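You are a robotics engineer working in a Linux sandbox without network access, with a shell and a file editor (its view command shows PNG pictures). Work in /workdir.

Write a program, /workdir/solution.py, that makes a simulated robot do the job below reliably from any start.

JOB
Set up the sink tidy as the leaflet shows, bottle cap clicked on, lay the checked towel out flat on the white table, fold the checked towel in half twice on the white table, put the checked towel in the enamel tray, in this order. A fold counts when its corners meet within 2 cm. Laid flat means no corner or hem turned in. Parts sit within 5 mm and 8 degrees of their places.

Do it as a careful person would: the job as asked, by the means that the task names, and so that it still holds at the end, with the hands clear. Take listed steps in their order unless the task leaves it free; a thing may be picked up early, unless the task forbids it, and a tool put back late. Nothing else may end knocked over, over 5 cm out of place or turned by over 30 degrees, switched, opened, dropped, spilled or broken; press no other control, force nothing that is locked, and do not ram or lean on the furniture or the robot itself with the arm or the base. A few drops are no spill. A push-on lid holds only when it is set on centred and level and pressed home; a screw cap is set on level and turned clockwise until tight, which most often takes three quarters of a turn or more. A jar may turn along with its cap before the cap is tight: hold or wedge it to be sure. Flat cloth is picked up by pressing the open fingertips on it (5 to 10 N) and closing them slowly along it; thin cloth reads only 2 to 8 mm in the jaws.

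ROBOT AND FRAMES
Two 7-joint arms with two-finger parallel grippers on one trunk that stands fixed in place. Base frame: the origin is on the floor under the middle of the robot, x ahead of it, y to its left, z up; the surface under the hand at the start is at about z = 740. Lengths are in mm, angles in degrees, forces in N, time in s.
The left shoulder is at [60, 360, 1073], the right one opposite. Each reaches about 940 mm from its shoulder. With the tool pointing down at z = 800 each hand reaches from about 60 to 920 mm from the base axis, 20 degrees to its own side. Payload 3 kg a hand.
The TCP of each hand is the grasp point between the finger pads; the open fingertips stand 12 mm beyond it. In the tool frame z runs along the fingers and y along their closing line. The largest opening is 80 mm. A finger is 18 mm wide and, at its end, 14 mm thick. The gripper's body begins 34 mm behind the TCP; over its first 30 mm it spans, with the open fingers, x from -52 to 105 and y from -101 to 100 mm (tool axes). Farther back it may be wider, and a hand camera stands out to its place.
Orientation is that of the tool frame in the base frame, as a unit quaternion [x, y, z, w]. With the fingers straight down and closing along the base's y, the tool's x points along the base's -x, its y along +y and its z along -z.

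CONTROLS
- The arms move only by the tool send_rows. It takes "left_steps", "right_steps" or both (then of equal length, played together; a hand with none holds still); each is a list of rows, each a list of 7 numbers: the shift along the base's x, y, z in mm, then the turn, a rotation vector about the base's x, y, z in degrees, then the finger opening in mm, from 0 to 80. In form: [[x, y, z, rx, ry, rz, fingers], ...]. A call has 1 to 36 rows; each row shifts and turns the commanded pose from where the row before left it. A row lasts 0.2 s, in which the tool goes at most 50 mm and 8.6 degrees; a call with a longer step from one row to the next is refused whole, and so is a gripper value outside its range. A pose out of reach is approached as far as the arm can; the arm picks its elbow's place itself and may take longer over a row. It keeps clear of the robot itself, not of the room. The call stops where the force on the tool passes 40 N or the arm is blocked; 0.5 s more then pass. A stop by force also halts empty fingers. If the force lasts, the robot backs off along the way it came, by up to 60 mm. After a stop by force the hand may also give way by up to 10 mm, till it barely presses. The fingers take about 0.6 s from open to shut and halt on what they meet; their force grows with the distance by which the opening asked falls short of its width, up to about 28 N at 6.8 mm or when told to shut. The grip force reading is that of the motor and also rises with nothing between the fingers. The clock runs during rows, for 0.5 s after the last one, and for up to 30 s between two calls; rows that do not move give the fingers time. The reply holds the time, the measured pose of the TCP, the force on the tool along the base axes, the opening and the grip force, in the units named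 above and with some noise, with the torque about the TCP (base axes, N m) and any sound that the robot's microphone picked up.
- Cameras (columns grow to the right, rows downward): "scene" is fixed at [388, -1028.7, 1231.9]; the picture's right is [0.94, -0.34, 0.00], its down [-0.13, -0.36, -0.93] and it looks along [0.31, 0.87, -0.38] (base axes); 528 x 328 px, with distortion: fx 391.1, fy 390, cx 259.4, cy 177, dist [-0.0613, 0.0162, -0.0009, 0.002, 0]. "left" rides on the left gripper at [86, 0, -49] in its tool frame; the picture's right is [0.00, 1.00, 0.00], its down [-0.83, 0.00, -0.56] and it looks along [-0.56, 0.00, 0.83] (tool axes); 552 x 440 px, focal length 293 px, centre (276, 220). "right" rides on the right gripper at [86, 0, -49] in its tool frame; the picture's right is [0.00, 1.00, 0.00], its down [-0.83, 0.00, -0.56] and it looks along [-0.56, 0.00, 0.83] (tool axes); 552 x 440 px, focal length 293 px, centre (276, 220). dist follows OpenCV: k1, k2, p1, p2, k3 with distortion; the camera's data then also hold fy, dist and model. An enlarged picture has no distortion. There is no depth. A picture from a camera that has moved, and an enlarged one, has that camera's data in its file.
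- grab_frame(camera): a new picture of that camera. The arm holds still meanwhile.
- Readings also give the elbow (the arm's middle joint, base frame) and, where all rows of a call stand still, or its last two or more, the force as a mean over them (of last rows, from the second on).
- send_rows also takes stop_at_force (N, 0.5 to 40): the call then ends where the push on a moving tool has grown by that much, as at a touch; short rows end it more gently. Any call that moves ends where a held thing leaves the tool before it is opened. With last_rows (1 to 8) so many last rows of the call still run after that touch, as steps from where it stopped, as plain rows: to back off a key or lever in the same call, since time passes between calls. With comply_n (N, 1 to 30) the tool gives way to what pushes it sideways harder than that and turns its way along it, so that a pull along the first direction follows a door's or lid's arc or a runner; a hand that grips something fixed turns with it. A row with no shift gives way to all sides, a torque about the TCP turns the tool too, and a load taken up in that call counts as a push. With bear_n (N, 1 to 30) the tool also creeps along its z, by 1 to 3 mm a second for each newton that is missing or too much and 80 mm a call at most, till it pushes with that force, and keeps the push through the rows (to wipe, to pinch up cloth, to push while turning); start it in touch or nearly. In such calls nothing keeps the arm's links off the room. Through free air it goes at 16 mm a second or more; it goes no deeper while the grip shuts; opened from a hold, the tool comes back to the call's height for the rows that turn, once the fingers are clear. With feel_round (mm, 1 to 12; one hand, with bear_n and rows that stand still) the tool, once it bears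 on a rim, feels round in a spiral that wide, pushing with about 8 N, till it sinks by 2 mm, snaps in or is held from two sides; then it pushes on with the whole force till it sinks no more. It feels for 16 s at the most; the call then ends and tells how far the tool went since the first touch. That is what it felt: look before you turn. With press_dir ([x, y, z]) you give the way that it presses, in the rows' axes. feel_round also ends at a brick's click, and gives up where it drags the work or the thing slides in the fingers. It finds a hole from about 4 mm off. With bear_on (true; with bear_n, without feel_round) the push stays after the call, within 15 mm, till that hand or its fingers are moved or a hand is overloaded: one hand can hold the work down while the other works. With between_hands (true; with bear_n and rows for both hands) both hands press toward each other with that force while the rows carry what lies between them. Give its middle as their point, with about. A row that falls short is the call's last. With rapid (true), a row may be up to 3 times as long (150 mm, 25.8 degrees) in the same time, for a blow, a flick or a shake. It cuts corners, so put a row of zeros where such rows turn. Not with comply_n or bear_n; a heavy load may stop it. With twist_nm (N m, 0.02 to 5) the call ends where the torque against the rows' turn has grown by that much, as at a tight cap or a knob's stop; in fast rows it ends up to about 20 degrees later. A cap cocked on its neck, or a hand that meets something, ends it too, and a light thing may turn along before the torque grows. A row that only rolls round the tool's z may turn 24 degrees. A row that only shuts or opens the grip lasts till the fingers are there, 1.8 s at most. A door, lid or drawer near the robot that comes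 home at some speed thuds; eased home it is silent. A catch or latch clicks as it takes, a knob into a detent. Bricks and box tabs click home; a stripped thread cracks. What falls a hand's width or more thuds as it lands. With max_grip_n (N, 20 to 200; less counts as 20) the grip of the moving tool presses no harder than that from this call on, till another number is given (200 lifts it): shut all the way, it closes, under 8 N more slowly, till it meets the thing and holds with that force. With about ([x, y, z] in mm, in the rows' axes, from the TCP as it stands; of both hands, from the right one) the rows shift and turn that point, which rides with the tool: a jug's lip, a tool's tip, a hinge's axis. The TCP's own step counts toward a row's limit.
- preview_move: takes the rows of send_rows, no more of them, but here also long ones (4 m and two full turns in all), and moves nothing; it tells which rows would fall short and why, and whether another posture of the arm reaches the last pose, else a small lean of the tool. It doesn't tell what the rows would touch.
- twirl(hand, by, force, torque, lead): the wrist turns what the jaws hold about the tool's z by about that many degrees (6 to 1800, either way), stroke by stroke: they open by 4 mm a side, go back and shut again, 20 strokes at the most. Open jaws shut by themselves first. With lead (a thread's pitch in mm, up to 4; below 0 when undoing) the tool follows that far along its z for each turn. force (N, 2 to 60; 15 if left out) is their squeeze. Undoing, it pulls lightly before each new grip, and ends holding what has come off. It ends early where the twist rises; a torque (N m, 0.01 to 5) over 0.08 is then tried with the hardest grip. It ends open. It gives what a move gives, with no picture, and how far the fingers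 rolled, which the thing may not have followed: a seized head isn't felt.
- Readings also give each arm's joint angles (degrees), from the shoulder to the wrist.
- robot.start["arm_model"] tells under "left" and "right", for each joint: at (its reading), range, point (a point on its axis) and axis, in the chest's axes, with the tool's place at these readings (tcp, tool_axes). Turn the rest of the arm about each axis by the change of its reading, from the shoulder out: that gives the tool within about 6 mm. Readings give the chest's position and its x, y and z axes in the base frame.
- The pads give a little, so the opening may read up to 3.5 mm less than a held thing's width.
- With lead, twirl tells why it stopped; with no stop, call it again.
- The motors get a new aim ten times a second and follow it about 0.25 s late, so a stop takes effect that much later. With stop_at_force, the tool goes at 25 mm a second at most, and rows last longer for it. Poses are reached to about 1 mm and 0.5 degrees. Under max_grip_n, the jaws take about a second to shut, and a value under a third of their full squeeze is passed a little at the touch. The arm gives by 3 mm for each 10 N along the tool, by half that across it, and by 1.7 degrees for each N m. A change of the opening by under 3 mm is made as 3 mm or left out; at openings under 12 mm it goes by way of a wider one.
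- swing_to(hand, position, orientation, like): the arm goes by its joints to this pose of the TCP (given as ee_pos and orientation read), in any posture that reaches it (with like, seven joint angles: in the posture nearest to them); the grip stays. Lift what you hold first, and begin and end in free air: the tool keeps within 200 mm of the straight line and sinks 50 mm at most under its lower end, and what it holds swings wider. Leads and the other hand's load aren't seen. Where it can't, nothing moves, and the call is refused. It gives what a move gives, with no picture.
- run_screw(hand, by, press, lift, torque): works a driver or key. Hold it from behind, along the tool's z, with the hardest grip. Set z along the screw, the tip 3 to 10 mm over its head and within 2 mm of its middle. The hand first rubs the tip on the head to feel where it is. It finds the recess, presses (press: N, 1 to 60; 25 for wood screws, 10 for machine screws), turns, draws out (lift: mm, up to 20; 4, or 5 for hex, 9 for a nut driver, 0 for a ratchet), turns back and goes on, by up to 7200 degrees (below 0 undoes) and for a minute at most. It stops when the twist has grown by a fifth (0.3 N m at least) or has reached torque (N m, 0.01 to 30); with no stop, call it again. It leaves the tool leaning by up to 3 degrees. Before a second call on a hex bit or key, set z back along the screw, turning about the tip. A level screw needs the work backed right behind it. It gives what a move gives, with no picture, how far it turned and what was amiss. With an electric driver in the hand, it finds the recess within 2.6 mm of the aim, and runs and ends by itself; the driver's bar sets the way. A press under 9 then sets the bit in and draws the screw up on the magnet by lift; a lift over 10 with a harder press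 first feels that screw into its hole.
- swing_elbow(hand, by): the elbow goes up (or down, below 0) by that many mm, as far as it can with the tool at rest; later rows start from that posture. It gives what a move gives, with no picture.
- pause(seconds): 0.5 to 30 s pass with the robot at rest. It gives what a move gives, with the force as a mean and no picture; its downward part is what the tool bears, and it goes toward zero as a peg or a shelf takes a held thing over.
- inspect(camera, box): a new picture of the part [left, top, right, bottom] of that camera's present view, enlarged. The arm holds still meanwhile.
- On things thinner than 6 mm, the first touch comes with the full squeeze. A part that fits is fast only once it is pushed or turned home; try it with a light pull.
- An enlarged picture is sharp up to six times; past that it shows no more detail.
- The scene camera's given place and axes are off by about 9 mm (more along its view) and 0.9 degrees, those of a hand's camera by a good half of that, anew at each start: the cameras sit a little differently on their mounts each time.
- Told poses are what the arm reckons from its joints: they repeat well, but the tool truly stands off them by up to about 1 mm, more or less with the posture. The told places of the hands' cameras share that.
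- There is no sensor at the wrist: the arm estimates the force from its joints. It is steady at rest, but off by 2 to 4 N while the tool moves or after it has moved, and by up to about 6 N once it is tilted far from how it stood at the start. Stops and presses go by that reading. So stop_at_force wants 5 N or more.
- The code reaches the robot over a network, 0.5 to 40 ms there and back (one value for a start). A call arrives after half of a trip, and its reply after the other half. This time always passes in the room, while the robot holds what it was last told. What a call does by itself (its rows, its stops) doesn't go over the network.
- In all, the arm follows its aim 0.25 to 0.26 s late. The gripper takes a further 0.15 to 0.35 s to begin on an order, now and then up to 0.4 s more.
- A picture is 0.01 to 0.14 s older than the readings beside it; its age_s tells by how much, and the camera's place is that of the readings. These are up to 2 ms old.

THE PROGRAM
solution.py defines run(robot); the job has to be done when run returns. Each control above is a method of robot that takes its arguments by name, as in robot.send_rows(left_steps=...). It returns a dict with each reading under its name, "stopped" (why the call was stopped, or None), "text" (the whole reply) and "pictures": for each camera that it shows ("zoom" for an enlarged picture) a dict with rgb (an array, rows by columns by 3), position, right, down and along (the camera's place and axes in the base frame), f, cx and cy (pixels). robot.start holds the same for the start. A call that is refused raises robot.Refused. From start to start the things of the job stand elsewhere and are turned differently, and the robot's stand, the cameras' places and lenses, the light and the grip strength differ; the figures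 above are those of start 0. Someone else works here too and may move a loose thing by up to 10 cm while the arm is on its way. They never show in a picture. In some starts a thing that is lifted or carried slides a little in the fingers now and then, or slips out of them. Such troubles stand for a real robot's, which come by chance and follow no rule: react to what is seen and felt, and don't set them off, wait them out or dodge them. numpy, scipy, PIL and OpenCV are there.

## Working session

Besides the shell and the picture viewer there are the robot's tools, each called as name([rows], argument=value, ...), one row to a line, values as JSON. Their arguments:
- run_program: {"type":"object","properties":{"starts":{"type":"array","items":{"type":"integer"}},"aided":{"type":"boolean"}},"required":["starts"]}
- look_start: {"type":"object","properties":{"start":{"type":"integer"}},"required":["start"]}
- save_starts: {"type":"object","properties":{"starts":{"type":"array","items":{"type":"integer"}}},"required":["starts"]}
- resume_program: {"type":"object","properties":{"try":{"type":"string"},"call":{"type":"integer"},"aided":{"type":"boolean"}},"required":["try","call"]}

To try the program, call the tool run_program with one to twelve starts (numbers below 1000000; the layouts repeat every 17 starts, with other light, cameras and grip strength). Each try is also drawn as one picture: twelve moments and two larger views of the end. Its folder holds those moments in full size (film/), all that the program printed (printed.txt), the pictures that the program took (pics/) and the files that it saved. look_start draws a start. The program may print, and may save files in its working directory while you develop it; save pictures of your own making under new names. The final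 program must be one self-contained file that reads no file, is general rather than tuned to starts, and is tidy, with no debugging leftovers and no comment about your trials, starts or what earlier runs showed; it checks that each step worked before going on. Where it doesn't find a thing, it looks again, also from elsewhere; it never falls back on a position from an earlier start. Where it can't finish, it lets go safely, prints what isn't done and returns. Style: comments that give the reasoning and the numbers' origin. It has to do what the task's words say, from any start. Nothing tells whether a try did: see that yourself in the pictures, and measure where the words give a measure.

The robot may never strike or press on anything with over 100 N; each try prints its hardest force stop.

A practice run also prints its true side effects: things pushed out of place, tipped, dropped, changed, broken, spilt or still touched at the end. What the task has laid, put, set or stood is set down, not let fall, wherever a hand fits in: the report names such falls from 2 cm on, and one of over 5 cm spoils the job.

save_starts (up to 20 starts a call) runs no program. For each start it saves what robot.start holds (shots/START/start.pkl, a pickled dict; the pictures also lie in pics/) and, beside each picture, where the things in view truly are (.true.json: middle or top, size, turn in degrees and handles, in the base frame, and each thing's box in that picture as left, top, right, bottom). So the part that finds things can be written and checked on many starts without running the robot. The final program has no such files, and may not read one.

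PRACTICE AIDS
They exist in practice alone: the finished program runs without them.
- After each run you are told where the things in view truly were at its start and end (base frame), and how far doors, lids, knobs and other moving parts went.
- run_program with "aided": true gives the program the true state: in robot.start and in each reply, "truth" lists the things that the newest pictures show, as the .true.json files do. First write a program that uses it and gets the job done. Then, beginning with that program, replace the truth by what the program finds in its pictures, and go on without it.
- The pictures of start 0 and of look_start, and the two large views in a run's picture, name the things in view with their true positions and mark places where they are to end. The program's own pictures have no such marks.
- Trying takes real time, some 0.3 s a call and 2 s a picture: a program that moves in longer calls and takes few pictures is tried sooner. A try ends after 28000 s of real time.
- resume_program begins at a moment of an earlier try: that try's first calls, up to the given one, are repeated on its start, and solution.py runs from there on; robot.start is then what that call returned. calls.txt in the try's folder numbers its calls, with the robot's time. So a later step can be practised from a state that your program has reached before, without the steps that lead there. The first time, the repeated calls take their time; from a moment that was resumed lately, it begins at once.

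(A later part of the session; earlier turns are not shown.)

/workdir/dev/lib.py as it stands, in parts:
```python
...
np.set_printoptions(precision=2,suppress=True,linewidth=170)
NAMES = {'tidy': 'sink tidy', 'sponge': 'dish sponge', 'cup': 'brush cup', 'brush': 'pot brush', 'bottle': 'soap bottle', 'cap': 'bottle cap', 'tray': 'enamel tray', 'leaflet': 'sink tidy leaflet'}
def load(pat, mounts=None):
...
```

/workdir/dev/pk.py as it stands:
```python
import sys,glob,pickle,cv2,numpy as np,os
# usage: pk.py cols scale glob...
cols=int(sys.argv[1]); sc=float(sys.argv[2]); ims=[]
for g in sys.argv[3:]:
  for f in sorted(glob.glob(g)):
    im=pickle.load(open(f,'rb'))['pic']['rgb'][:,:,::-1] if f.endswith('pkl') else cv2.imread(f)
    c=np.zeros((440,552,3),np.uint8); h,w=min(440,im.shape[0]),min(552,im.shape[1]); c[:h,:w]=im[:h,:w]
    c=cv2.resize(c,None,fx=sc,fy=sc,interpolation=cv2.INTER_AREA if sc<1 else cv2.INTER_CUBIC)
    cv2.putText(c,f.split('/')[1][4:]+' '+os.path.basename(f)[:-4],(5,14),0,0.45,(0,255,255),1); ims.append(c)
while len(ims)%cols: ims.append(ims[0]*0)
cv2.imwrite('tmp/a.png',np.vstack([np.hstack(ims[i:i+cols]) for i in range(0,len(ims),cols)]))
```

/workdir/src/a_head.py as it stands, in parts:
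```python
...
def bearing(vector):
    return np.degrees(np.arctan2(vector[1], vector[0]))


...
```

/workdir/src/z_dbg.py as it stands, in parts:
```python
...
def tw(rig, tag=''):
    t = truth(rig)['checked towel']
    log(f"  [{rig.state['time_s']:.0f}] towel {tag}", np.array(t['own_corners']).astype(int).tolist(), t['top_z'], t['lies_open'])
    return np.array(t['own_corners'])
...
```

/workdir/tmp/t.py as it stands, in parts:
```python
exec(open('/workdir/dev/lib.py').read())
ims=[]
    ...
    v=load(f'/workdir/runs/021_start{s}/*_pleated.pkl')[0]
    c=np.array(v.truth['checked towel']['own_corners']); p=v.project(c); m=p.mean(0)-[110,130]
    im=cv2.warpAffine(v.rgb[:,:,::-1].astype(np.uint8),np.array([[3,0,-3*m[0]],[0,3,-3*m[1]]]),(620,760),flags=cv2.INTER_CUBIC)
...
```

```bash
cd /workdir; for r in 010_start6 011_start6 012_start6 013_start9 014_start6 015_start6 016_start13; do echo == $r; head -c 700 runs/$r/printed.txt; echo; done; cat dev/f2.py | head -95
```

```text
== 010_start6
   towel  ([[341.0, 42.0, 741.0], [667.0, 41.0, 741.0], [658.0, 255.0, 741.0], [327.0, 261.0, 741.0]], 779.0, 0.43)
[15.3] touch: left p=[629.4, 239.8, 756.7] F=[2.2, 1.0, 1.4] w=35.7 g=0.0 stopped in row 5 (left hand): the force on the tool changed by as much
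[19.8] pinched: left p=[630.4, 240.2, 755.5] F=[1.2, 0.2, 6.9] w=4.4 g=42.2 
   towel  ([[341.0, 42.0, 741.0], [667.0, 41.0, 741.0], [634.0, 257.0, 741.0], [335.0, 265.0, 741.0]], 779.0, 0.42)
   towel  ([[341.0, 42.0, 741.0], [667.0, 41.0, 741.0], [633.0, 298.0, 787.0], [338.0, 262.0, 741.0]], 806.0, 0.45)
[25.1] touch: right p=[639.1, 56.2, 754.1] F=[0.0, -0.5, 0.8] w=35.7 g=0.1 stopped in row 5 (right hand): the force on the tool ch
== 011_start6
   towel  ([[308.0, -74.0, 741.0], [656.0, -73.0, 741.0], [651.0, 405.0, 748.0], [331.0, 404.0, 741.0]], 761.0, 0.92)
[62.8] touch: left p=[359.8, 389.1, 753.8] F=[1.0, -3.2, 19.5] w=36.3 g=0.1 stopped in row 5 (left hand): the force on the tool changed by as much
[64.1] pinched: left p=[360.0, 389.1, 755.0] F=[3.1, 1.4, 1.4] w=29.3 g=0.0 stopped in row 3 (left hand): the force on the tool passed its limit a
[67.5] touch: right p=[336.0, -59.0, 754.0] F=[-0.4, 0.2, 5.1] w=36.3 g=0.0 stopped in row 5 (right hand): the force on the tool changed by as muc
[71.6] pinched: right p=[335.9, -58.5, 753.9] F=[-0.6, -0.9, 4.7] w=0.0 g=31.9 
no cloth

== 012_start6
--- 340 -58 36 1.5 10
tilt [-0.   -0.16 -0.16]
z=758.3 F=[1.1, -1.3, 2.0] T=[0.13, 0.23, 0.07] w=36.3 t=63.0 
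z=757.0 F=[0.3, -1.2, 2.3] T=[0.12, 0.15, 0.12] w=36.3 t=63.8 
z=755.7 F=[0.1, -1.2, 1.8] T=[0.09, 0.12, 0.13] w=36.3 t=64.5 
z=754.3 F=[-0.2, -1.4, 2.8] T=[0.06, 0.1, 0.18] w=36.3 t=65.2 
z=753.8 F=[0.2, -1.6, 6.2] T=[0.08, 0.24, 0.18] w=36.3 t=66.0 
[68.7] closing: right p=[341.2, -57.6, 753.9] F=[0.4, -1.5, 5.9] w=16.3 g=1.1 
[72.0] closing: right p=[341.0, -57.8, 753.9] F=[-0.1, -1.4, 6.0] w=1.5 g=42.0 
up z=767.5 F=[1.2, 0.4, -1.8] T=[-0.04, 0.19, 0.03] w=1.5 t=72.8 
--- 440 -52 36 3 10
tilt [ 0.24 -0.24  0.  ]
z=758.2 F=[0.7, 1.5, 1.6] T=[-0.04, 0.09, 0.09] w=35.5 t=78.0 
z=756
== 013_start9
front 310.0 yc 236.21442628761446 slide 300.8386205183595
[9] slid: l p=[614.1, 539.8, 762.9] F=[2.1, 0.0, 2.1] w=2.8
{'name': 'enamel tray', 'centre': [629.0, 655.0, 754.0], 'size': [235.0, 320.0, 28.0], 'yaw': -98.0, 'tilt': 0, 'foot_top_z': [740.0, 768.0]}
  [17] towel pleated [[374, 39, 741], [664, -111, 741], [754, 87, 743], [465, 242, 741]] 781.0 0.39
[[374.0, 39.0, 741.0], [664.0, -111.0, 741.0], [754.0, 87.0, 743.0], [468.0, 246.0, 755.0]]
[26] pressed 4 {'left': np.float64(-0.1), 'right': np.float64(2.2)}: l p=[487.8, 218.6, 754.8] F=[0.7, 0.9, 6.8] w=39.8; r p=[407.1, 38.6, 755.3] F=[-0.5, -1.1, 9.6] w=40.0
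   closing stopped stopped in row 9 (left hand): the held thing left the to
== 014_start6
front 260.0 yc 238 slide 224 variant 3
  [16] towel pleated [[341, 42, 741], [667, 41, 741], [658, 255, 741], [327, 261, 741]] 779.0 0.43
   pinch [[-0.1, 1.3], [-0.9, 1.2], [1.4, 1.5], [5.0, 4.6], [8.2, 6.7]] [(754.9, 2.1), (753.7, 2.3)] 
   held [1.9, 2.3]
   STOP stopped in row 15 (right hand): the force on the tool changed by as much as was asked; the
[40] stretched: l p=[244.9, 470.5, 1118.4] F=[1.2, -4.1, -0.6] w=1.9; r p=[244.3, 5.0, 1119.3] F=[0.5, 5.7, 0.7] w=2.3
  [58] towel pass [[293, -11, 741], [628, 3, 741], [596, 452, 753], [296, 502, 741]] 764.0 0.95
   pinch [[2.2, -0.6], [2.4, -0.6], [2.6, 0.3], [3.0, 3.7], [5.3, 3.4], [7.5, 9.6]] [(754.3, 3.8), (754.2, 4.0)] stopped in row
== 015_start6
front 260.0 yc 268 slide 254 variant 478
  [16] towel pleated [[341, 42, 741], [667, 41, 741], [658, 255, 741], [327, 261, 741]] 779.0 0.43
   pinch [[-0.3, 1.0], [-0.5, -0.2], [1.4, 0.6], [5.3, 3.4], [7.6, 4.8], [7.6, 6.5], [7.7, 8.7]] [(755.7, 8.6), (754.2, 8.4)] stopped in row 8 (right hand): the held thing left the tool; the comma
   pinch [[1.0, -0.7], [3.1, 3.0], [6.6, 6.3], [7.3, 8.2]] [(754.8, 1.9), (753.7, 2.3)] 
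   held [1.9, 2.3]
   STOP stopped in row 15 (right hand): the force on the tool changed by as much as was asked; the
[46] stretched: l p=[245.1, 500.4, 1119.7] F=[1.9, -4.1, -0.1] w=1.9; r p=[245.4, 36.7, 1120.0] F=[0.5, 5.7, -0.2] w=2.3
  [66] towel pass [[291, 19, 741], 
== 016_start13
at 69.0 [316.4, 502.0, 769.9] [-1.1, -0.4, 1.3] [-120, -38, 116, 162, 92, 34, -180] 
near 69.9 [316.4, 501.8, 757.1] [-1.1, -0.4, 0.7] [-123, -41, 120, 161, 95, 35, -182] 
step 70.6 [316.3, 502.4, 755.5] [-1.0, -0.3, 0.5] [-123, -41, 120, 160, 96, 35, -183] 
step 71.3 [316.3, 502.4, 754.2] [-0.6, -0.6, 1.6] [-124, -42, 121, 160, 96, 35, -183] 
step 72.1 [316.2, 502.4, 753.9] [-1.3, -1.0, 6.8] [-124, -42, 121, 160, 96, 35, -183] 
step 72.8 [316.2, 502.4, 753.8] [-1.3, -0.2, 12.1] [-124, -42, 121, 160, 97, 35, -183] 
pause 74.3 [316.3, 502.4, 753.6] [-2.9, -2.8, 23.3] [-124, -42, 121, 160, 97, 35, -183] 
at 76.9 [316.5, 559.1, 769.7] [0.6, -0.2, 0.9] [-133, -41, 117, 158, 88, 36, -187] 
near 7
def run(robot):
    try: run2(robot)
    except GiveUp as e: print('GAVE UP', e)
def frame(c):
    nr, fr, fl, nl = near_far(c)
    u = unit(fr + fl - nr - nl); v = np.array([-u[1], u[0]])
    return nr, fr, fl, nl, u, v, bearing(u)
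def run2(robot):
    rig = Rig(robot); T = truth(rig)
    front = T['white table']['top'][0] - 365
    rig.move({'left': pose((560, 330), 1100, 0, 25), 'right': pose((560, -300), 1100, 0, 25)})
    snap(rig, 'left', 'survey'); truth(rig); snap(rig, 'right', 'survey'); truth(rig)
    left = max(rect(T[n]['centre'], T[n]['size'], T[n]['yaw'])[:, 1].max() for n in ('sink tidy', 'dish sponge', 'brush cup', 'pot brush', 'soap bottle', 'bottle cap'))
    yc = left + 345
    t = T['enamel tray']; c = np.array(t['centre'][:2]); a = t['yaw']; V = VARIANT.get(int(c[0]), 0)
    need = yc + 280 - rect(c, t['size'], a)[:, 1].min()
    print('front', front, 'yc', round(yc), 'slide', round(need), 'variant', V)
    if need > 0:
        p = c + 116 * heading(a); rig.grip['left'] = 30
        rig.move({'left': pose(p, 860, a + 90)}, {'left': pose(p, 763, a + 90), 'step': 25})
        rig.jaws(['left'], [0]); rig.shift(['left'], (0, need, 0), 25)
        rig.jaws(['left'], [30]); rig.shift(['left'], (0, 0, 150))
    c = np.array(T['checked towel']['corners']).mean(0)
    c = overview(rig, c[0], c[1], 'pleated')
    nr, fr, fl, nl, u, v, a = frame(c)
    over = max(np.linalg.norm(fr - 27 * u - SHOULDER['right']), np.linalg.norm(fl - 27 * u - SHOULDER['left'])) - 780
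    if over > 0:
        print('drag', over)
        G = {'left': pose((nr + nl) / 2 + 60 * u, 880, a - 90)}
        rig.move(G); pinch(rig, G); rig.shift(['left'], (0, 0, 15)); rig.shift(['left'], (-over * 1.2 - 15, 0, 0), 15); rig.jaws(['left'], [40]); rig.shift(['left'], (0, 0, 150))
        c = overview(rig, c.mean(0)[0] - over, c.mean(0)[1], 'pleated')
    def two(x, z, half, step, lean=0):
        return {'left': pose((x, yc + half), z, -90, 0, lean), 'right': pose((x, yc - half), z, 90, 0, -lean), 'step': step}
    def stretch(x, z, lean=0):
        st = rig.move(two(x, z, 244, 5, lean), stop_at_force=8); say(rig, 'stretched')
        return (rig.measured('left')[1] - rig.measured('right')[1]) / 2 - (8 if st else 3)
    for k in range(3):
        nr, fr, fl, nl, u, v, a = frame(c)
        if k % 2 == 0: G = {'left': pose(fl - 27 * u - 9 * v, 880, a - 90), 'right': pose(fr - 27 * u + 9 * v, 880, a + 90)}
        else: G = {'left': pose(nl + 27 * u - 9 * v, 880, a - 90), 'right': pose(nr + 27 * u + 9 * v, 880, a + 90)}
        half = max(170, np.linalg.norm(G['left'][:2] - G['right'][:2]) / 2 - 10)
        rig.move(G); snap(rig, 'left', 'corner'); snap(rig, 'right', 'corner')
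        pinch(rig, G)
        if k % 2 == 0:
            rig.shift(HANDS, (-20, 0, 60), 20); held(rig, HANDS)
            rig.move(two(front + 120, 1080, half, 30), two(front - 15, 1120, half, 25))
            half = stretch(front - 15, 1120)
            rig.move(two(front - 15, 1020, half, 25), two(front + 200, 790, half, 25), two(front + 325, 770, half, 20), two(front + 333, 757, half, 8))
        else:
            rig.shift(HANDS, (20, 0, 60), 20); held(rig, HANDS)
            rig.move(two(front + 200, 1130, half, 30, 20), two(front + 380, 1130, half, 30, 35))
            half = stretch(front + 380, 1130, 35)
            rig.move(two(front + 330, 1080, half, 25, 30), two(front + 80, 800, half, 25), two(front + 40, 770, half, 15), two(front + 35, 757, half, 8))
        rig.jaws(HANDS, [20, 40]); rig.shift(HANDS, (0, 0, 120))
        c = overview(rig, front + 185, yc, 'pass')
        if T['checked towel']['lies_open'] > 0.96 and c[:, 2].max() < 747: break
    nr, fr, fl, nl, u, v, a = frame(c)
    def gap(c): return [round(float(np.linalg.norm(c[i] - c[j]))) for i, j in ((0, 1), (3, 2), (0, 3), (1, 2))]
    if V % 2 == 0:
        G = {'left': pose((nl + fl) / 2 - 12 * v, 880, a - 90), 'right': pose((nr + fr) / 2 + 12 * v, 880, a + 90)}
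        half = np.linalg.norm(G['left'][:2] - G['right'][:2]) / 2 + 2
        rig.move(G); pinch(rig, G); rig.shift(HANDS, (0, 0, 40), 20); held(rig, HANDS)
        x = G['left'][0]
        rig.move(two(x, 960, half, 20), two(front + 30, 960, half, 20)); print('   hang', gap(tw(rig)))
        rig.move(two(front + 50, 920, half, 15), two(front + 190, 785, half, 15), two(front + 225, 759, half, 10))
    else:
        G = {'left': pose(fl - 25 * u - 12 * v, 880, a - 90), 'right': pose(fr - 25 * u + 12 * v, 880, a + 90)}
        E = {'left': pose(nl + 12 * u - 12 * v, 880, a - 90), 'right': pose(nr + 12 * u + 12 * v, 880, a + 90)}
        rig.move(G); pinch(rig, G); rig.shift(HANDS, (-10, 0, 30), 15); held(rig, HANDS)
        def mix(s, z, lean, step): return {**{h: np.r_[(G[h] + s * (E[h] - G[h]))[:2], z, G[h][3], 0, lean * (1 if h == 'left' else -1)] for h in HANDS}, 'step': step}
        rig.move(mix(0.25, 850, 10, 20), mix(0.5, 885, 25, 20), mix(0.8, 830, 40, 20), mix(1, 775, 45, 12)); snap(rig, 'left', 'fold')
    rig.jaws(HANDS, [15, 36]); rig.shift(HANDS, (0, 0, 120))
    c = overview(rig, front + 185, yc, 'fold1'); print('FOLD1', gap(c))
    ends = near_far(c); o = np.argsort(c[:, 1]); r, l = c[o[:2], :2].mean(0), c[o[2:], :2].mean(0)
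    v = unit(l - r); u = np.array([v[1], -v[0]]); a = bearing(u)
    r, l = r + 86 * u, l + 86 * u
    H = ['left']
    if V // 2 == 0:
        p = (r + l) / 2; G = {'left': pose(p, 880, a - 180)}
        rig.move(G); pinch(rig, G); rig.shift(H, (0, 0, 40), 20); held(rig, H)
        at = lambda s, z, step: {'left': pose(p + s * v, z, a - 180), 'step': step}
        rig.move(at(0, 1040, 20), at(-130, 1040, 20)); print('   hang', gap(tw(rig))); snap(rig, 'scene')
        rig.move(at(-110, 1000, 15), at(110, 790, 15), at(150, 763, 10))
    else:
        p = r + 25 * v; q = l - 12 * v; G = {'left': pose(p, 880, a - 180)}
        rig.move(G); pinch(rig, G); rig.shift(H, (0, 10, 30), 15); held(rig, H)
        at = lambda s, z, lean, step: {'left': pose(p + s * (q - p), z, a - 180, 0, lean), 'step': step}
        rig.move(at(0.25, 880, 10, 20), at(0.5, 950, 25, 20), at(0.8, 860, 40, 20), at(1, 778, 45, 12)); snap(rig, 'left', 'fold')
    rig.jaws(H, [15, 36]); rig.shift(H, (0, 0, 120))
    c = overview(rig, front + 185, yc, 'fold2'); print('FOLD2', gap(c))
VARIANT = {580: 0, 650: 1, 685: 3, 478: 3, 630: 0, 690: 1, 564: 2}
```

```bash
cd /workdir; python3 dev/pk.py 3 1 'runs/023_start13/*_drag.pkl' 'runs/023_start13/*_fold1.pkl' 'runs/023_start13/*lifted.pkl' 'runs/023_start13/*_fold2.pkl'  'runs/023_start13/*_loaded.pkl'; cat runs/023_start13/log.txt | cut -c1-220
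```

```text
   MOVED tray [564. 404. 740. -69.   0.   0.] [564. 702. 740. -69.   0.   0.] 
   tray [564. 702. 740. -69.   0.   0.] [564.         702.03457204] -69.0
  [47] towel pleated [[353, 10, 741], [668, -71, 741], [711, 141, 742], [395, 227, 741]] 780.0 0.39
   cloth 70464 46 True [356. 230.] -17 [[353.0, 11.0], [670.0, -71.0], [711.0, 139.0], [394.0, 233.0]]
   bear [[6.5, 6.5], [7.4, 8.3]] [np.float64(750.7), np.float64(750.4)] [[-0.07, 0.28, 0.0], [-0.01, 0.04, 0.0]]
   held corner [2.6, 2.3]
   stretch 225 [8.3, 13.8]
  [101] towel pass [[330, -11, 741], [656, 2, 741], [641, 492, 741], [374, 464, 741]] 767.0 0.94
   cloth 168647 136 True [356. 513.] 0 [[332.0, -12.0], [658.0, 2.0], [639.0, 489.0], [340.0, 462.0]]
   bear [[3.5, 3.7], [5.5, 3.9]] [np.float64(751.6), np.float64(751.4)] [[-0.06, 0.22, 0.07], [0.02, -0.05, 0.11]]
  [136] towel drag [[353, -19, 741], [703, -2, 741], [681, 506, 741], [374, 463, 741]] 755.0 0.99
   cloth 177398 139 True [361. 521.] 1 [[355.0, -20.0], [705.0, -2.0], [680.0, 503.0], [377.0, 495.0]]
   middles [683.5 250.1] [353. 237.] [692. 252.] [363.5 222. ]
   bear [[8.5, 8.6], [10.5, 8.6]] [np.float64(748.7), np.float64(751.4)] [[-0.02, 0.22, 0.03], [-0.14, -0.09, 0.07]]
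   held middle1 [2.6, 2.6]
  [169] towel hang1 [[307, 48, 778], [655, 66, 774], [668, 68, 778], [356, 59, 795]] 1033.0 0.07
  [194] towel fold1 [[305, 102, 742], [657, 96, 741], [668, 112, 741], [318, 115, 741]] 758.0 0.52
   cloth 92998 69 True [371. 262.] -1 [[307.0, 101.0], [657.0, 96.0], [676.0, 356.0], [310.0, 355.0]]
   bear [[2.0, 0.7], [2.0, 1.9]] [np.float64(755.4), np.float64(753.8)] [[0.17, -0.05, 0.03], [0.02, 0.32, 0.03]]
  [225] towel adjusted [[318, 102, 742], [668, 111, 741], [679, 127, 741], [331, 116, 741]] 757.0 0.52
   cloth 92235 69 True [372. 260.] 2 [[321.0, 101.0], [669.0, 112.0], [675.0, 371.0], [309.0, 351.0]]
   bear [[2.5, 1.7]] [np.float64(758.0), np.float64(758.0)] [[-0.01, 0.08, 0.12], [0.06, 0.22, 0.04]]
  [250] towel adjusted [[319, 102, 742], [668, 111, 741], [679, 127, 741], [331, 116, 741]] 757.0 0.52
   cloth 92193 68 True [371. 260.] 2 [[321.0, 102.0], [669.0, 112.0], [675.0, 371.0], [309.0, 352.0]]
   STOP stopped in row 2 (left hand): the force on the tool passed its limit at 40 N (the readings [[493.0, 339.0, 756.0, -89.0, -12.0, -0.0], [495.0, 128.0, 757.0, 91.0, -12.0, -0.0]]
   STOP stopped in row 1 (left hand): the force on the tool passed its limit at 40 N (the readings [[494.0, 339.0, 756.0, -89.0, -12.0, -0.0], [495.0, 128.0, 757.0, 91.0, -12.0, -0.0]]
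   bear [[5.9, 15.6], [5.2, 17.9]] [np.float64(753.0), np.float64(756.4)] [[-0.05, 0.25, 0.08], [-0.24, 0.43, -0.06]]
   held middle2 [3.4, 3.9]
  [283] towel hang2 [[594, -13, 798], [605, -45, 797], [621, -38, 777], [612, -23, 801]] 968.0 0.08
  [289] towel laid2 [[574, 10, 741], [584, -14, 741], [606, -23, 741], [590, 8, 742]] 794.0 0.24
  [309] towel fold2 [[576, 14, 741], [588, -9, 741], [611, -18, 741], [592, 14, 742]] 770.0 0.29
   cloth 48503 45 False [264. 198.] 23 [[590.0, -7.0], [816.0, 75.0], [758.0, 254.0], [523.0, 157.0]]
   MOVED tray [564. 702. 740. -69.   0.   0.] [564. 403. 740. -69.   0.   0.] 
   tray [564. 403. 740. -69.   0.   0.] [564. 404.] -69.0
   bear [[6.3], [8.3]] [np.float64(755.3)] [[-0.44, 0.09, -0.15]]
  [343] towel regrip [[578, 9, 741], [589, -5, 742], [612, -24, 741], [594, 8, 742]] 798.0 0.26
  [356] towel loaded [[470, 274, 745], [487, 273, 750], [498, 252, 773], [487, 274, 746]] 786.0 0.28
```

View /workdir/tmp/a.png

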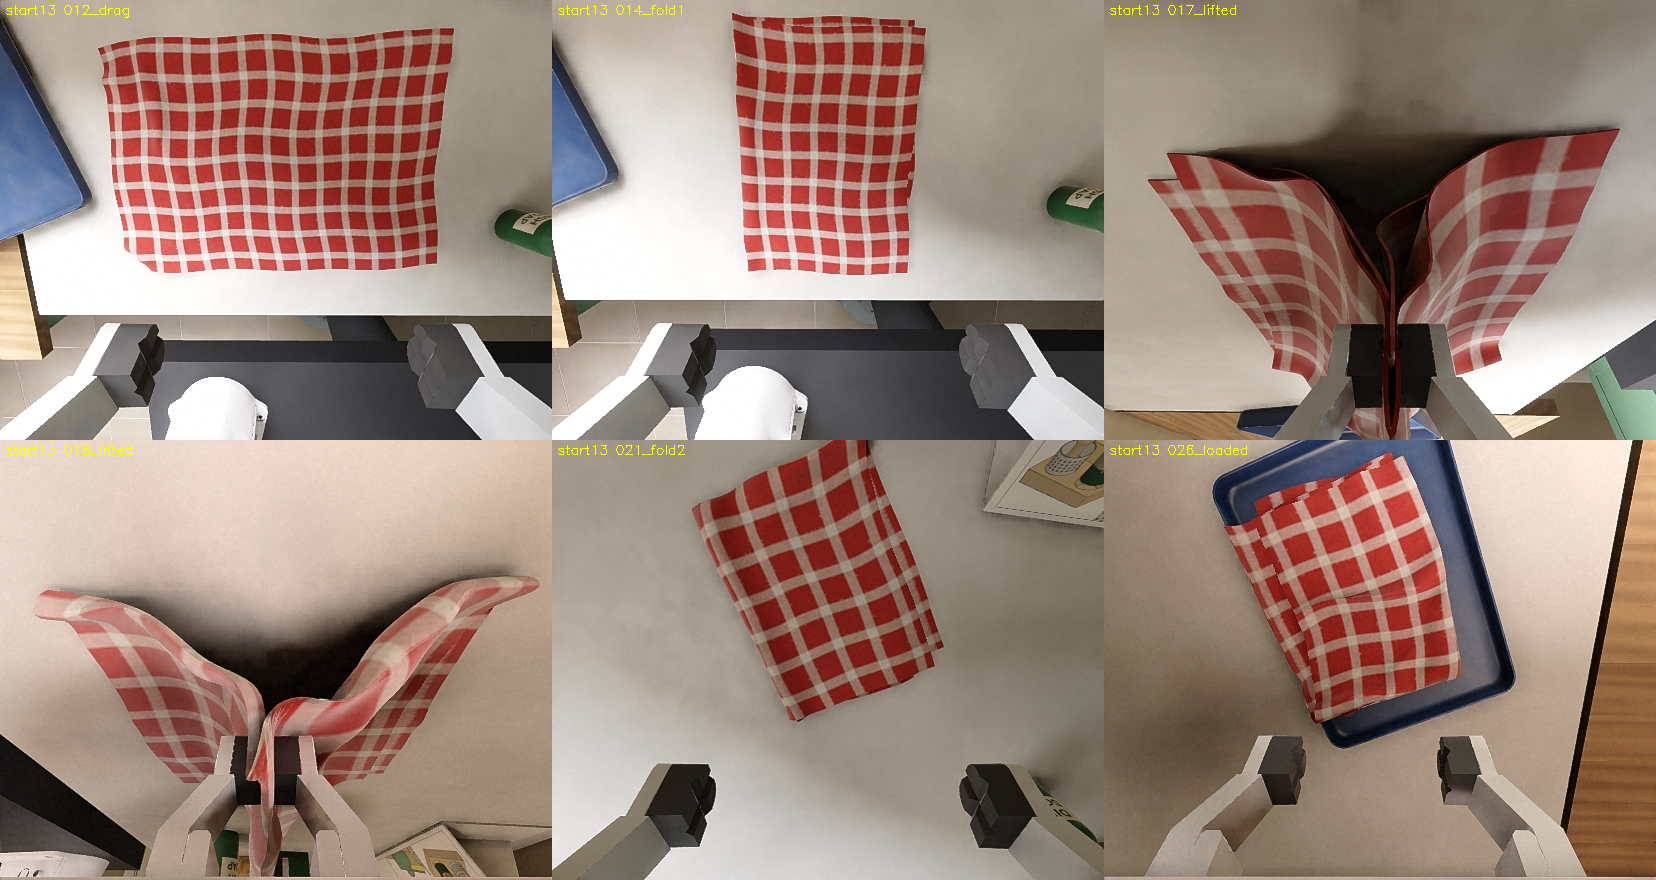

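```bash
cd /workdir; grep -H -E "variant|FOLD|hang|GAVE" runs/014_*/printed.txt runs/015_*/printed.txt | cut -c6-170; grep -H -E "towel fold1|towel pass" runs/014_start{6,3,1,13}/printed.txt | cut -c6-220; sed -n 1,200p dev/f3.py | grep -n -i -A12 "fold" | head -70
```

```text
014_start0/printed.txt:front 310.0 yc 236 slide 184 variant 0
014_start0/printed.txt:GAVE UP miss
014_start1/printed.txt:front 410.0 yc 257 slide 197 variant 1
014_start1/printed.txt:GAVE UP miss
014_start10/printed.txt:front 460.0 yc 192 slide 230 variant 1
014_start10/printed.txt:   STOP stopped in row 15 (right hand): the force on the tool changed by as much as was asked; the
014_start10/printed.txt:GAVE UP miss
014_start13/printed.txt:front 260.0 yc 249 slide 292 variant 2
014_start13/printed.txt:   hang [34, 5, 507, 510]
014_start13/printed.txt:FOLD1 [7, 4, 515, 512]
014_start13/printed.txt:FOLD2 [204, 6, 45, 251]
014_start3/printed.txt:front 410.0 yc 211 slide 232 variant 3
014_start3/printed.txt:GAVE UP miss
014_start6/printed.txt:front 260.0 yc 238 slide 224 variant 3
014_start6/printed.txt:   STOP stopped in row 15 (right hand): the force on the tool changed by as much as was asked; the
014_start6/printed.txt:GAVE UP miss
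014_start9/printed.txt:front 310.0 yc 226 slide 291 variant 0
014_start9/printed.txt:   hang [27, 7, 511, 513]
014_start9/printed.txt:FOLD1 [7, 4, 515, 514]
014_start9/printed.txt:   hang [107, 90, 93, 95]
014_start9/printed.txt:FOLD2 [116, 42, 92, 109]
015_start0/printed.txt:front 310.0 yc 266 slide 214 variant 580
015_start12/printed.txt:front 360.0 yc 217 slide 231 variant 602
015_start13/printed.txt:front 260.0 yc 279 slide 322 variant 564
015_start16/printed.txt:front 310.0 yc 285 slide 316 variant 510
015_start16/printed.txt:   STOP stopped in row 9 (left hand): the force on the tool changed by as much as was asked; the c
015_start5/printed.txt:front 310.0 yc 293 slide 258 variant 567
015_start6/printed.txt:front 260.0 yc 268 slide 254 variant 478
015_start6/printed.txt:   STOP stopped in row 15 (right hand): the force on the tool changed by as much as was asked; the
015_start7/printed.txt:front 360.0 yc 209 slide 303 variant 568
015_start9/printed.txt:front 310.0 yc 256 slide 321 variant 630
014_start6/printed.txt:  [58] towel pass [[293, -11, 741], [628, 3, 741], [596, 452, 753], [296, 502, 741]] 764.0 0.95
014_start13/printed.txt:  [60] towel pass [[292, -34, 741], [629, 7, 741], [614, 496, 741], [276, 483, 741]] 752.0 0.98
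014_start13/printed.txt:  [93] towel fold1 [[331, -16, 742], [332, -9, 741], [326, 503, 742], [325, 499, 742]] 765.0 0.51
```

```bash
cd /workdir; cat > tmp/q.py <<'E'
exec(open('dev/lib.py').read())
for f in sorted(glob.glob('runs/02[123]_start*/*_drag.pkl')):
    d=pickle.load(open(f,'rb')); t=[t for t in d['truth'] if t['name']=='checked towel'][0]
    c=np.array(t['own_corners'])[:,:2]; n=lambda i,j:round(np.linalg.norm(c[i]-c[j]))
    print(f[5:],t['lies_open'],'sides',n(0,1),n(3,2),n(0,3),n(1,2),'diag',n(0,2),n(1,3))
print(t)
import pickle
for s in range(17):
    for r in ('017','019'):
        g=sorted(glob.glob(f'runs/{r}_start{s}/*.pkl'))
        if g:
            T={}
            for f in g[:6]: T.update({t['name']:t for t in pickle.load(open(f,'rb'))['truth']})
            t=T['sink tidy']; tw=T['checked towel']
            print(s,'F',T['white table']['top'][0]-365,T['white table']['top'][1],T['white table'].get('size'),'tidy',t['centre'][:2],t['yaw'],'tray',T['enamel tray']['centre'][:2],T['enamel tray']['yaw'],'towel',np.mean(tw['corners'],0)[:2].round(),round(bearing(np.subtract(tw['own_corners'][1],tw['own_corners'][0]))), 'leaf',T.get('sink tidy leaflet',{}).get('centre'))
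E
python3 tmp/q.py; grep -h "hang\|FOLD1" runs/02[012]_start*/printed.txt | cut -c1-200 | head -40
```

```text
021_start1/012_drag.pkl 0.24 sides 104 43 413 336 diag 438 315
021_start12/012_drag.pkl 0.27 sides 50 50 443 434 diag 482 397
021_start13/012_drag.pkl 0.48 sides 198 222 274 476 diag 400 433
021_start15/012_drag.pkl 0.24 sides 27 39 409 384 diag 399 391
021_start4/012_drag.pkl 0.25 sides 90 21 449 357 diag 431 373
021_start7/012_drag.pkl 0.34 sides 102 297 349 264 diag 182 338
022_start0/012_drag.pkl 1.0 sides 350 348 517 493 diag 625 602
022_start0/013_drag.pkl 1.0 sides 353 354 516 505 diag 628 614
022_start1/013_drag.pkl 0.98 sides 346 317 518 498 diag 602 611
022_start1/014_drag.pkl 0.98 sides 350 319 518 502 diag 607 613
022_start12/012_drag.pkl 0.87 sides 327 283 512 506 diag 598 588
022_start13/012_drag.pkl 1.0 sides 353 330 497 507 diag 625 589
022_start13/013_drag.pkl 1.0 sides 354 336 495 517 diag 631 594
022_start15/013_drag.pkl 1.0 sides 352 324 483 503 diag 622 572
022_start3/013_drag.pkl 0.92 sides 352 283 480 501 diag 608 556
022_start4/012_drag.pkl 0.98 sides 355 334 494 505 diag 630 582
022_start7/012_drag.pkl 0.93 sides 353 313 505 501 diag 623 582
022_start7/013_drag.pkl 0.98 sides 355 312 510 511 diag 628 591
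023_start1/013_drag.pkl 1.0 sides 353 337 516 509 diag 623 613
023_start12/012_drag.pkl 0.96 sides 352 316 513 502 diag 612 603
023_start13/012_drag.pkl 0.99 sides 350 310 482 508 diag 619 570
023_start15/013_drag.pkl 0.98 sides 347 348 510 497 diag 627 597
023_start4/012_drag.pkl 0.99 sides 353 351 513 503 diag 627 609
023_start7/012_drag.pkl 1.0 sides 352 351 509 511 diag 630 609
{'name': 'checked towel', 'centre': [584.0, 183.0, 741.0], 'corners': [[388.0, -68.0, 741.0], [740.0, -82.0, 741.0], [777.0, 428.0, 741.0], [426.0, 440.0, 741.0]], 'top_z': 749.0, 'own_corners': [[388.0, -68.0, 741.0], [740.0, -82.0, 741.0], [777.0, 428.0, 741.0], [426.0, 440.0, 741.0]], 'lies_open': 1.0}
0 F 310.0 70.0 [1190.0, 730.0] tidy [501.0, -283.0] 154.0 tray [580.0, 492.0] -73.0 towel [544. 117.] 10 leaf [865.0, -258.0, 873.0]
1 F 410.0 70.0 [1190.0, 730.0] tidy [646.0, -353.0] 104.0 tray [650.0, 488.0] -78.0 towel [659. 129.] 2 leaf [997.0, -199.0, 873.0]
2 F 410.0 70.0 [1190.0, 730.0] tidy [609.0, -203.0] 89.0 tray [747.0, 500.0] -79.0 towel [654.  70.] -21 leaf [956.0, -187.0, 873.0]
3 F 410.0 20.0 [1190.0, 730.0] tidy [547.0, -189.0] -180.0 tray [685.0, 376.0] -90.0 towel [700.  40.] 0 leaf [1004.0, -308.0, 873.0]
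4 F 410.0 20.0 [1190.0, 730.0] tidy [568.0, -382.0] -89.0 tray [621.0, 330.0] -92.0 towel [616.   6.] 3 leaf [1013.0, -206.0, 873.0]
5 F 310.0 70.0 [1190.0, 730.0] tidy [578.0, -408.0] -125.0 tray [567.0, 452.0] -97.0 towel [568. 118.] -15 leaf [869.0, -265.0, 873.0]
6 F 260.0 70.0 [1190.0, 730.0] tidy [513.0, -355.0] 58.0 tray [478.0, 461.0] -69.0 towel [498. 154.] 0 leaf [842.0, -181.0, 873.0]
7 F 360.0 20.0 [1190.0, 730.0] tidy [502.0, -379.0] -31.0 tray [568.0, 336.0] -77.0 towel [579.  32.] -14 leaf [948.0, -327.0, 873.0]
8 F 410.0 20.0 [1190.0, 730.0] tidy [617.0, -421.0] -65.0 tray [657.0, 356.0] -101.0 towel [640.  93.] -10 leaf [950.0, -204.0, 873.0]
9 F 310.0 20.0 [1190.0, 730.0] tidy [607.0, -199.0] 22.0 tray [630.0, 354.0] -98.0 towel [565.  65.] -27 leaf [891.0, -318.0, 873.0]
10 F 460.0 20.0 [1190.0, 730.0] tidy [581.0, -275.0] 75.0 tray [690.0, 390.0] -78.0 towel [678.  27.] 3 leaf None
11 F 360.0 20.0 [1190.0, 730.0] tidy [556.0, -380.0] -90.0 tray [669.0, 431.0] -73.0 towel [629.  12.] 5 leaf [900.0, -331.0, 873.0]
12 F 360.0 20.0 [1190.0, 730.0] tidy [569.0, -488.0] 111.0 tray [602.0, 428.0] -72.0 towel [635.  90.] -23 leaf [916.0, -248.0, 873.0]
13 F 260.0 70.0 [1190.0, 730.0] tidy [422.0, -391.0] -86.0 tray [564.0, 404.0] -69.0 towel [532.  78.] -14 leaf [820.0, -266.0, 873.0]
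13 F 260.0 70.0 [1190.0, 730.0] tidy [422.0, -391.0] -86.0 tray [564.0, 404.0] -69.0 towel [532.  78.] -14 leaf [820.0, -266.0, 873.0]
14 F 360.0 -30.0 [1190.0, 730.0] tidy [651.0, -427.0] 88.0 tray [629.0, 381.0] -83.0 towel [630.   1.] 16 leaf [972.0, -314.0, 873.0]
15 F 360.0 70.0 [1190.0, 730.0] tidy [461.0, -420.0] -55.0 tray [685.0, 453.0] -88.0 towel [590. 123.] 18 leaf [963.0, -159.0, 873.0]
16 F 310.0 70.0 [1190.0, 730.0] tidy [671.0, -328.0] -47.0 tray [510.0, 395.0] -101.0 towel [517.  80.] 15 leaf [910.0, -220.0, 873.0]
FOLD1 push [56. 44.] [ 57. 104.] 0.58 z759 a91 n79
FOLD1 roll [-7. 15.] [-10. -10.] 0.5 z772 a86 n71
FOLD1 push [-31.  18.] [-27. -42.] 0.52 z763 a87 n71
FOLD1 wipe [65. 30.] [71. 79.] 0.55 z762 a81 n68
FOLD1 wipe [-12.  19.] [-19.   9.] 0.51 z761 a88 n74
FOLD1 open [-13.  20.] [-17.  -7.] 0.5 z758 a86 n71
hang [-60. -67.  82.] [ 4. 18. 21.] FOLD1 push [-44.  56.] [ 1. 46.] 0.31 z791 a52 n45
hang [130.   0.  72.   8.] laid 200 FOLD2 push 206 [[-14, 58], [-98, -13], [7, -2], [105, -43]] 0.25 z798 a42 n37
hang [-10.  37.  -3.] [-10.  11. -36.] FOLD1 push [-9.  7.] [ -9. -29.] 0.52 z757 a91 n76
hang [14.  0.  8.  8.] laid 42 FOLD2 wipe 43 [[-4, 21], [23, -11], [-7, -5], [-12, -5]] 0.27 z768 a46 n40
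hang [ 7.  2. -4.] [-1.  4. -3.] FOLD1 push [2. 1.] [ 8. 20.] 0.2 z780 a29 n30
hang [ 0. 69. 38. 16.] laid 68 FOLD2 wipe 100 [[-29, -7], [-19, -34], [70, 5], [-22, 36]] 0.15 z806 a23 n25
hang [ 22.  27. -25.] [ 13.   3. -31.] FOLD1 push [ 24. -14.] [ 11. -27.] 0.54 z756 a94 n75
hang [ 0. 31. 36. 20.] laid 57 FOLD2 open 61 [[16, 33], [19, -24], [-30, -7], [-5, -2]] 0.26 z784 a45 n32
hang [ 23.   5. -15.] [ 10.   4. -30.] FOLD1 open [30. 63.] [1. 8.] 0.25 z778 a41 n28
hang [ 0. 30. 31. 36.] laid 63 FOLD2 push 96 [[-15, -28], [-9, -19], [39, -17], [-15, 63]] 0.14 z815 a23 n23
hang [ 57.  -4. -17.] [-42.   1. -25.] FOLD1 open [54. 34.] [ 2. 34.] 0.25 z788 a38 n34
hang [0. 0. 0. 0.] laid 160 FOLD2 open 195 [[-111, 1], [74, -60], [67, 68], [-29, -9]] 0.19 z790 a30 n32
hang [ 31.  23. -28.] [ 21.   1. -27.] FOLD1 open [35. 19.] [19.  7.] 0.22 z775 a33 n32
hang [0. 0. 0. 3.] laid 149 FOLD2 open 201 [[-88, 53], [41, -58], [91, -39], [-45, 43]] 0.17 z794 a26 n25
hang [17. 13. -3.] [-10.  14. -29.] FOLD1 push [-12.  28.] [-16.  33.] 0.21 z774 a33 n28
hang [22. 45. 39.  0.] laid 67 FOLD2 push 94 [[-15, -7], [21, -33], [23, -6], [-29, 46]] 0.12 z806 a17 n19
```

```bash
cd /workdir; grep -H "FOLD1" runs/02[012]_start*/printed.txt | cut -c6-140 | sed 's/.printed.txt//'; grep -h -E "middles|hang1|towel drag" runs/022_start{0,1}/log.txt | cut -c1-200; python3 - <<'E'
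import pickle,glob,numpy as np
for s in range(17):
    d=pickle.load(open(f'/workdir/shots/{s}/start.pkl','rb')) if glob.glob(f'/workdir/shots/{s}/start.pkl') else None
import json
for f in sorted(glob.glob('/workdir/runs/023_start*/010_pleated.pkl')):
    t=[t for t in pickle.load(open(f,'rb'))['truth'] if t['name']=='checked towel'][0]
    c=np.array(t['own_corners'])[:,:2]; n=lambda i,j:round(np.linalg.norm(c[i]-c[j]))
    print(f[14:26],t['lies_open'],'sides',n(0,1),n(3,2),n(0,3),n(1,2),'diag',n(0,2),n(1,3))
E
```

```text
020_start1:FOLD1 push [56. 44.] [ 57. 104.] 0.58 z759 a91 n79
020_start12:FOLD1 roll [-7. 15.] [-10. -10.] 0.5 z772 a86 n71
020_start13:FOLD1 push [-31.  18.] [-27. -42.] 0.52 z763 a87 n71
020_start15:FOLD1 wipe [65. 30.] [71. 79.] 0.55 z762 a81 n68
020_start4:FOLD1 wipe [-12.  19.] [-19.   9.] 0.51 z761 a88 n74
020_start7:FOLD1 open [-13.  20.] [-17.  -7.] 0.5 z758 a86 n71
021_start7:hang [-60. -67.  82.] [ 4. 18. 21.] FOLD1 push [-44.  56.] [ 1. 46.] 0.31 z791 a52 n45
022_start0:hang [-10.  37.  -3.] [-10.  11. -36.] FOLD1 push [-9.  7.] [ -9. -29.] 0.52 z757 a91 n76
022_start1:hang [ 7.  2. -4.] [-1.  4. -3.] FOLD1 push [2. 1.] [ 8. 20.] 0.2 z780 a29 n30
022_start13:hang [ 22.  27. -25.] [ 13.   3. -31.] FOLD1 push [ 24. -14.] [ 11. -27.] 0.54 z756 a94 n75
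022_start15:hang [ 23.   5. -15.] [ 10.   4. -30.] FOLD1 open [30. 63.] [1. 8.] 0.25 z778 a41 n28
022_start3:hang [ 57.  -4. -17.] [-42.   1. -25.] FOLD1 open [54. 34.] [ 2. 34.] 0.25 z788 a38 n34
022_start4:hang [ 31.  23. -28.] [ 21.   1. -27.] FOLD1 open [35. 19.] [19.  7.] 0.22 z775 a33 n32
022_start7:hang [17. 13. -3.] [-10.  14. -29.] FOLD1 push [-12.  28.] [-16.  33.] 0.21 z774 a33 n28
  [140] towel drag [[354, -30, 741], [703, -6, 756], [705, 487, 747], [357, 487, 741]] 756.0 1.0
  [172] towel drag [[394, -26, 741], [747, -14, 746], [750, 491, 741], [396, 490, 741]] 748.0 1.0
  [208] towel hang1 [[372, 27, 781], [721, 45, 797], [711, 56, 761], [362, 64, 778]] 1031.0 0.08
  [162] towel drag [[463, -34, 741], [806, 15, 741], [727, 507, 741], [411, 481, 742]] 760.0 0.98
  [196] towel drag [[492, -30, 741], [839, 19, 741], [760, 515, 741], [442, 486, 742]] 758.0 0.98
  [223] towel hang1 [[448, 97, 777], [790, 89, 780], [789, 93, 777], [455, 99, 773]] 1030.0 0.06
023_start1/0 0.39 sides 326 328 222 216 diag 382 405
023_start12/ 0.4 sides 326 327 222 216 diag 381 405
023_start13/ 0.39 sides 325 327 221 216 diag 381 404
023_start15/ 0.39 sides 326 331 224 214 diag 382 407
023_start4/0 0.4 sides 325 328 224 217 diag 381 406
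023_start7/0 0.39 sides 325 328 222 215 diag 381 405
```

```bash
cd /workdir; python3 dev/pk.py 4 0.8 'runs/023_start*/*_pass.pkl' 'runs/023_start13/*_pleated.pkl' 'runs/023_start12/*_pleated.pkl' 'runs/023_start*/*_drag.pkl'; grep -h -E "stretch|towel pass" runs/023*/log.txt | cut -c1-200
```

```text
   stretch 230 [2.5, 4.1, 6.2]
  [152] towel pass [[453, -8, 741], [785, -1, 741], [770, 501, 741], [474, 505, 741]] 768.0 0.91
   SHORT [768.0, 15.0, 980.0, 0.0, -7.0, 4.0] ['right hand 6 (row 6: the arm is stretched; short by 13.0 mm and 7.0 degrees)']
   SHORT [768.0, 15.0, 940.0, -0.0, -7.0, 4.0] ['right hand 2 (row 2: the arm is stretched; short by 7.0 mm and 4.0 degrees)']
   SHORT [768.0, 15.0, 795.0, 0.0, -7.0, 4.0] ['right hand 2 (row 2: the arm is stretched; short by 17.0 mm and 7.0 degrees)']
   SHORT [803.0, 10.0, 754.0, -0.0, -7.0, 4.0] ['right hand 5 (row 5: the arm is stretched; short by 7.0 mm and 0.0 degrees)']
   SHORT [539.0, 245.0, 1120.0, 180.0, 30.0, 0.0] ['right hand 6 (row 6: the arm is stretched; short by 14.0 mm and 7.0 degrees)']
   stretch 240 [-0.1, 0.1, 0.5, 2.4, 4.5]
  [101] towel pass [[388, -73, 741], [725, -59, 741], [709, 434, 741], [413, 439, 741]] 770.0 0.92
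   stretch 225 [8.3, 13.8]
  [101] towel pass [[330, -11, 741], [656, 2, 741], [641, 492, 741], [374, 464, 741]] 767.0 0.94
   stretch 250 [0.9, 0.5, 0.5, 0.9, 1.1, 2.2, 4.0]
  [130] towel pass [[425, -118, 741], [736, -71, 744], [712, 422, 741], [399, 394, 741]] 766.0 0.88
   stretch 240 [0.3, 0.8, 1.1, 2.6, 6.8]
  [104] towel pass [[439, -91, 741], [782, -75, 741], [788, 418, 741], [461, 421, 741]] 760.0 0.94
   stretch 235 [0.4, 0.2, 1.0, 3.7]
  [99] towel pass [[389, -77, 741], [706, -75, 741], [740, 426, 741], [413, 434, 741]] 768.0 0.92
```

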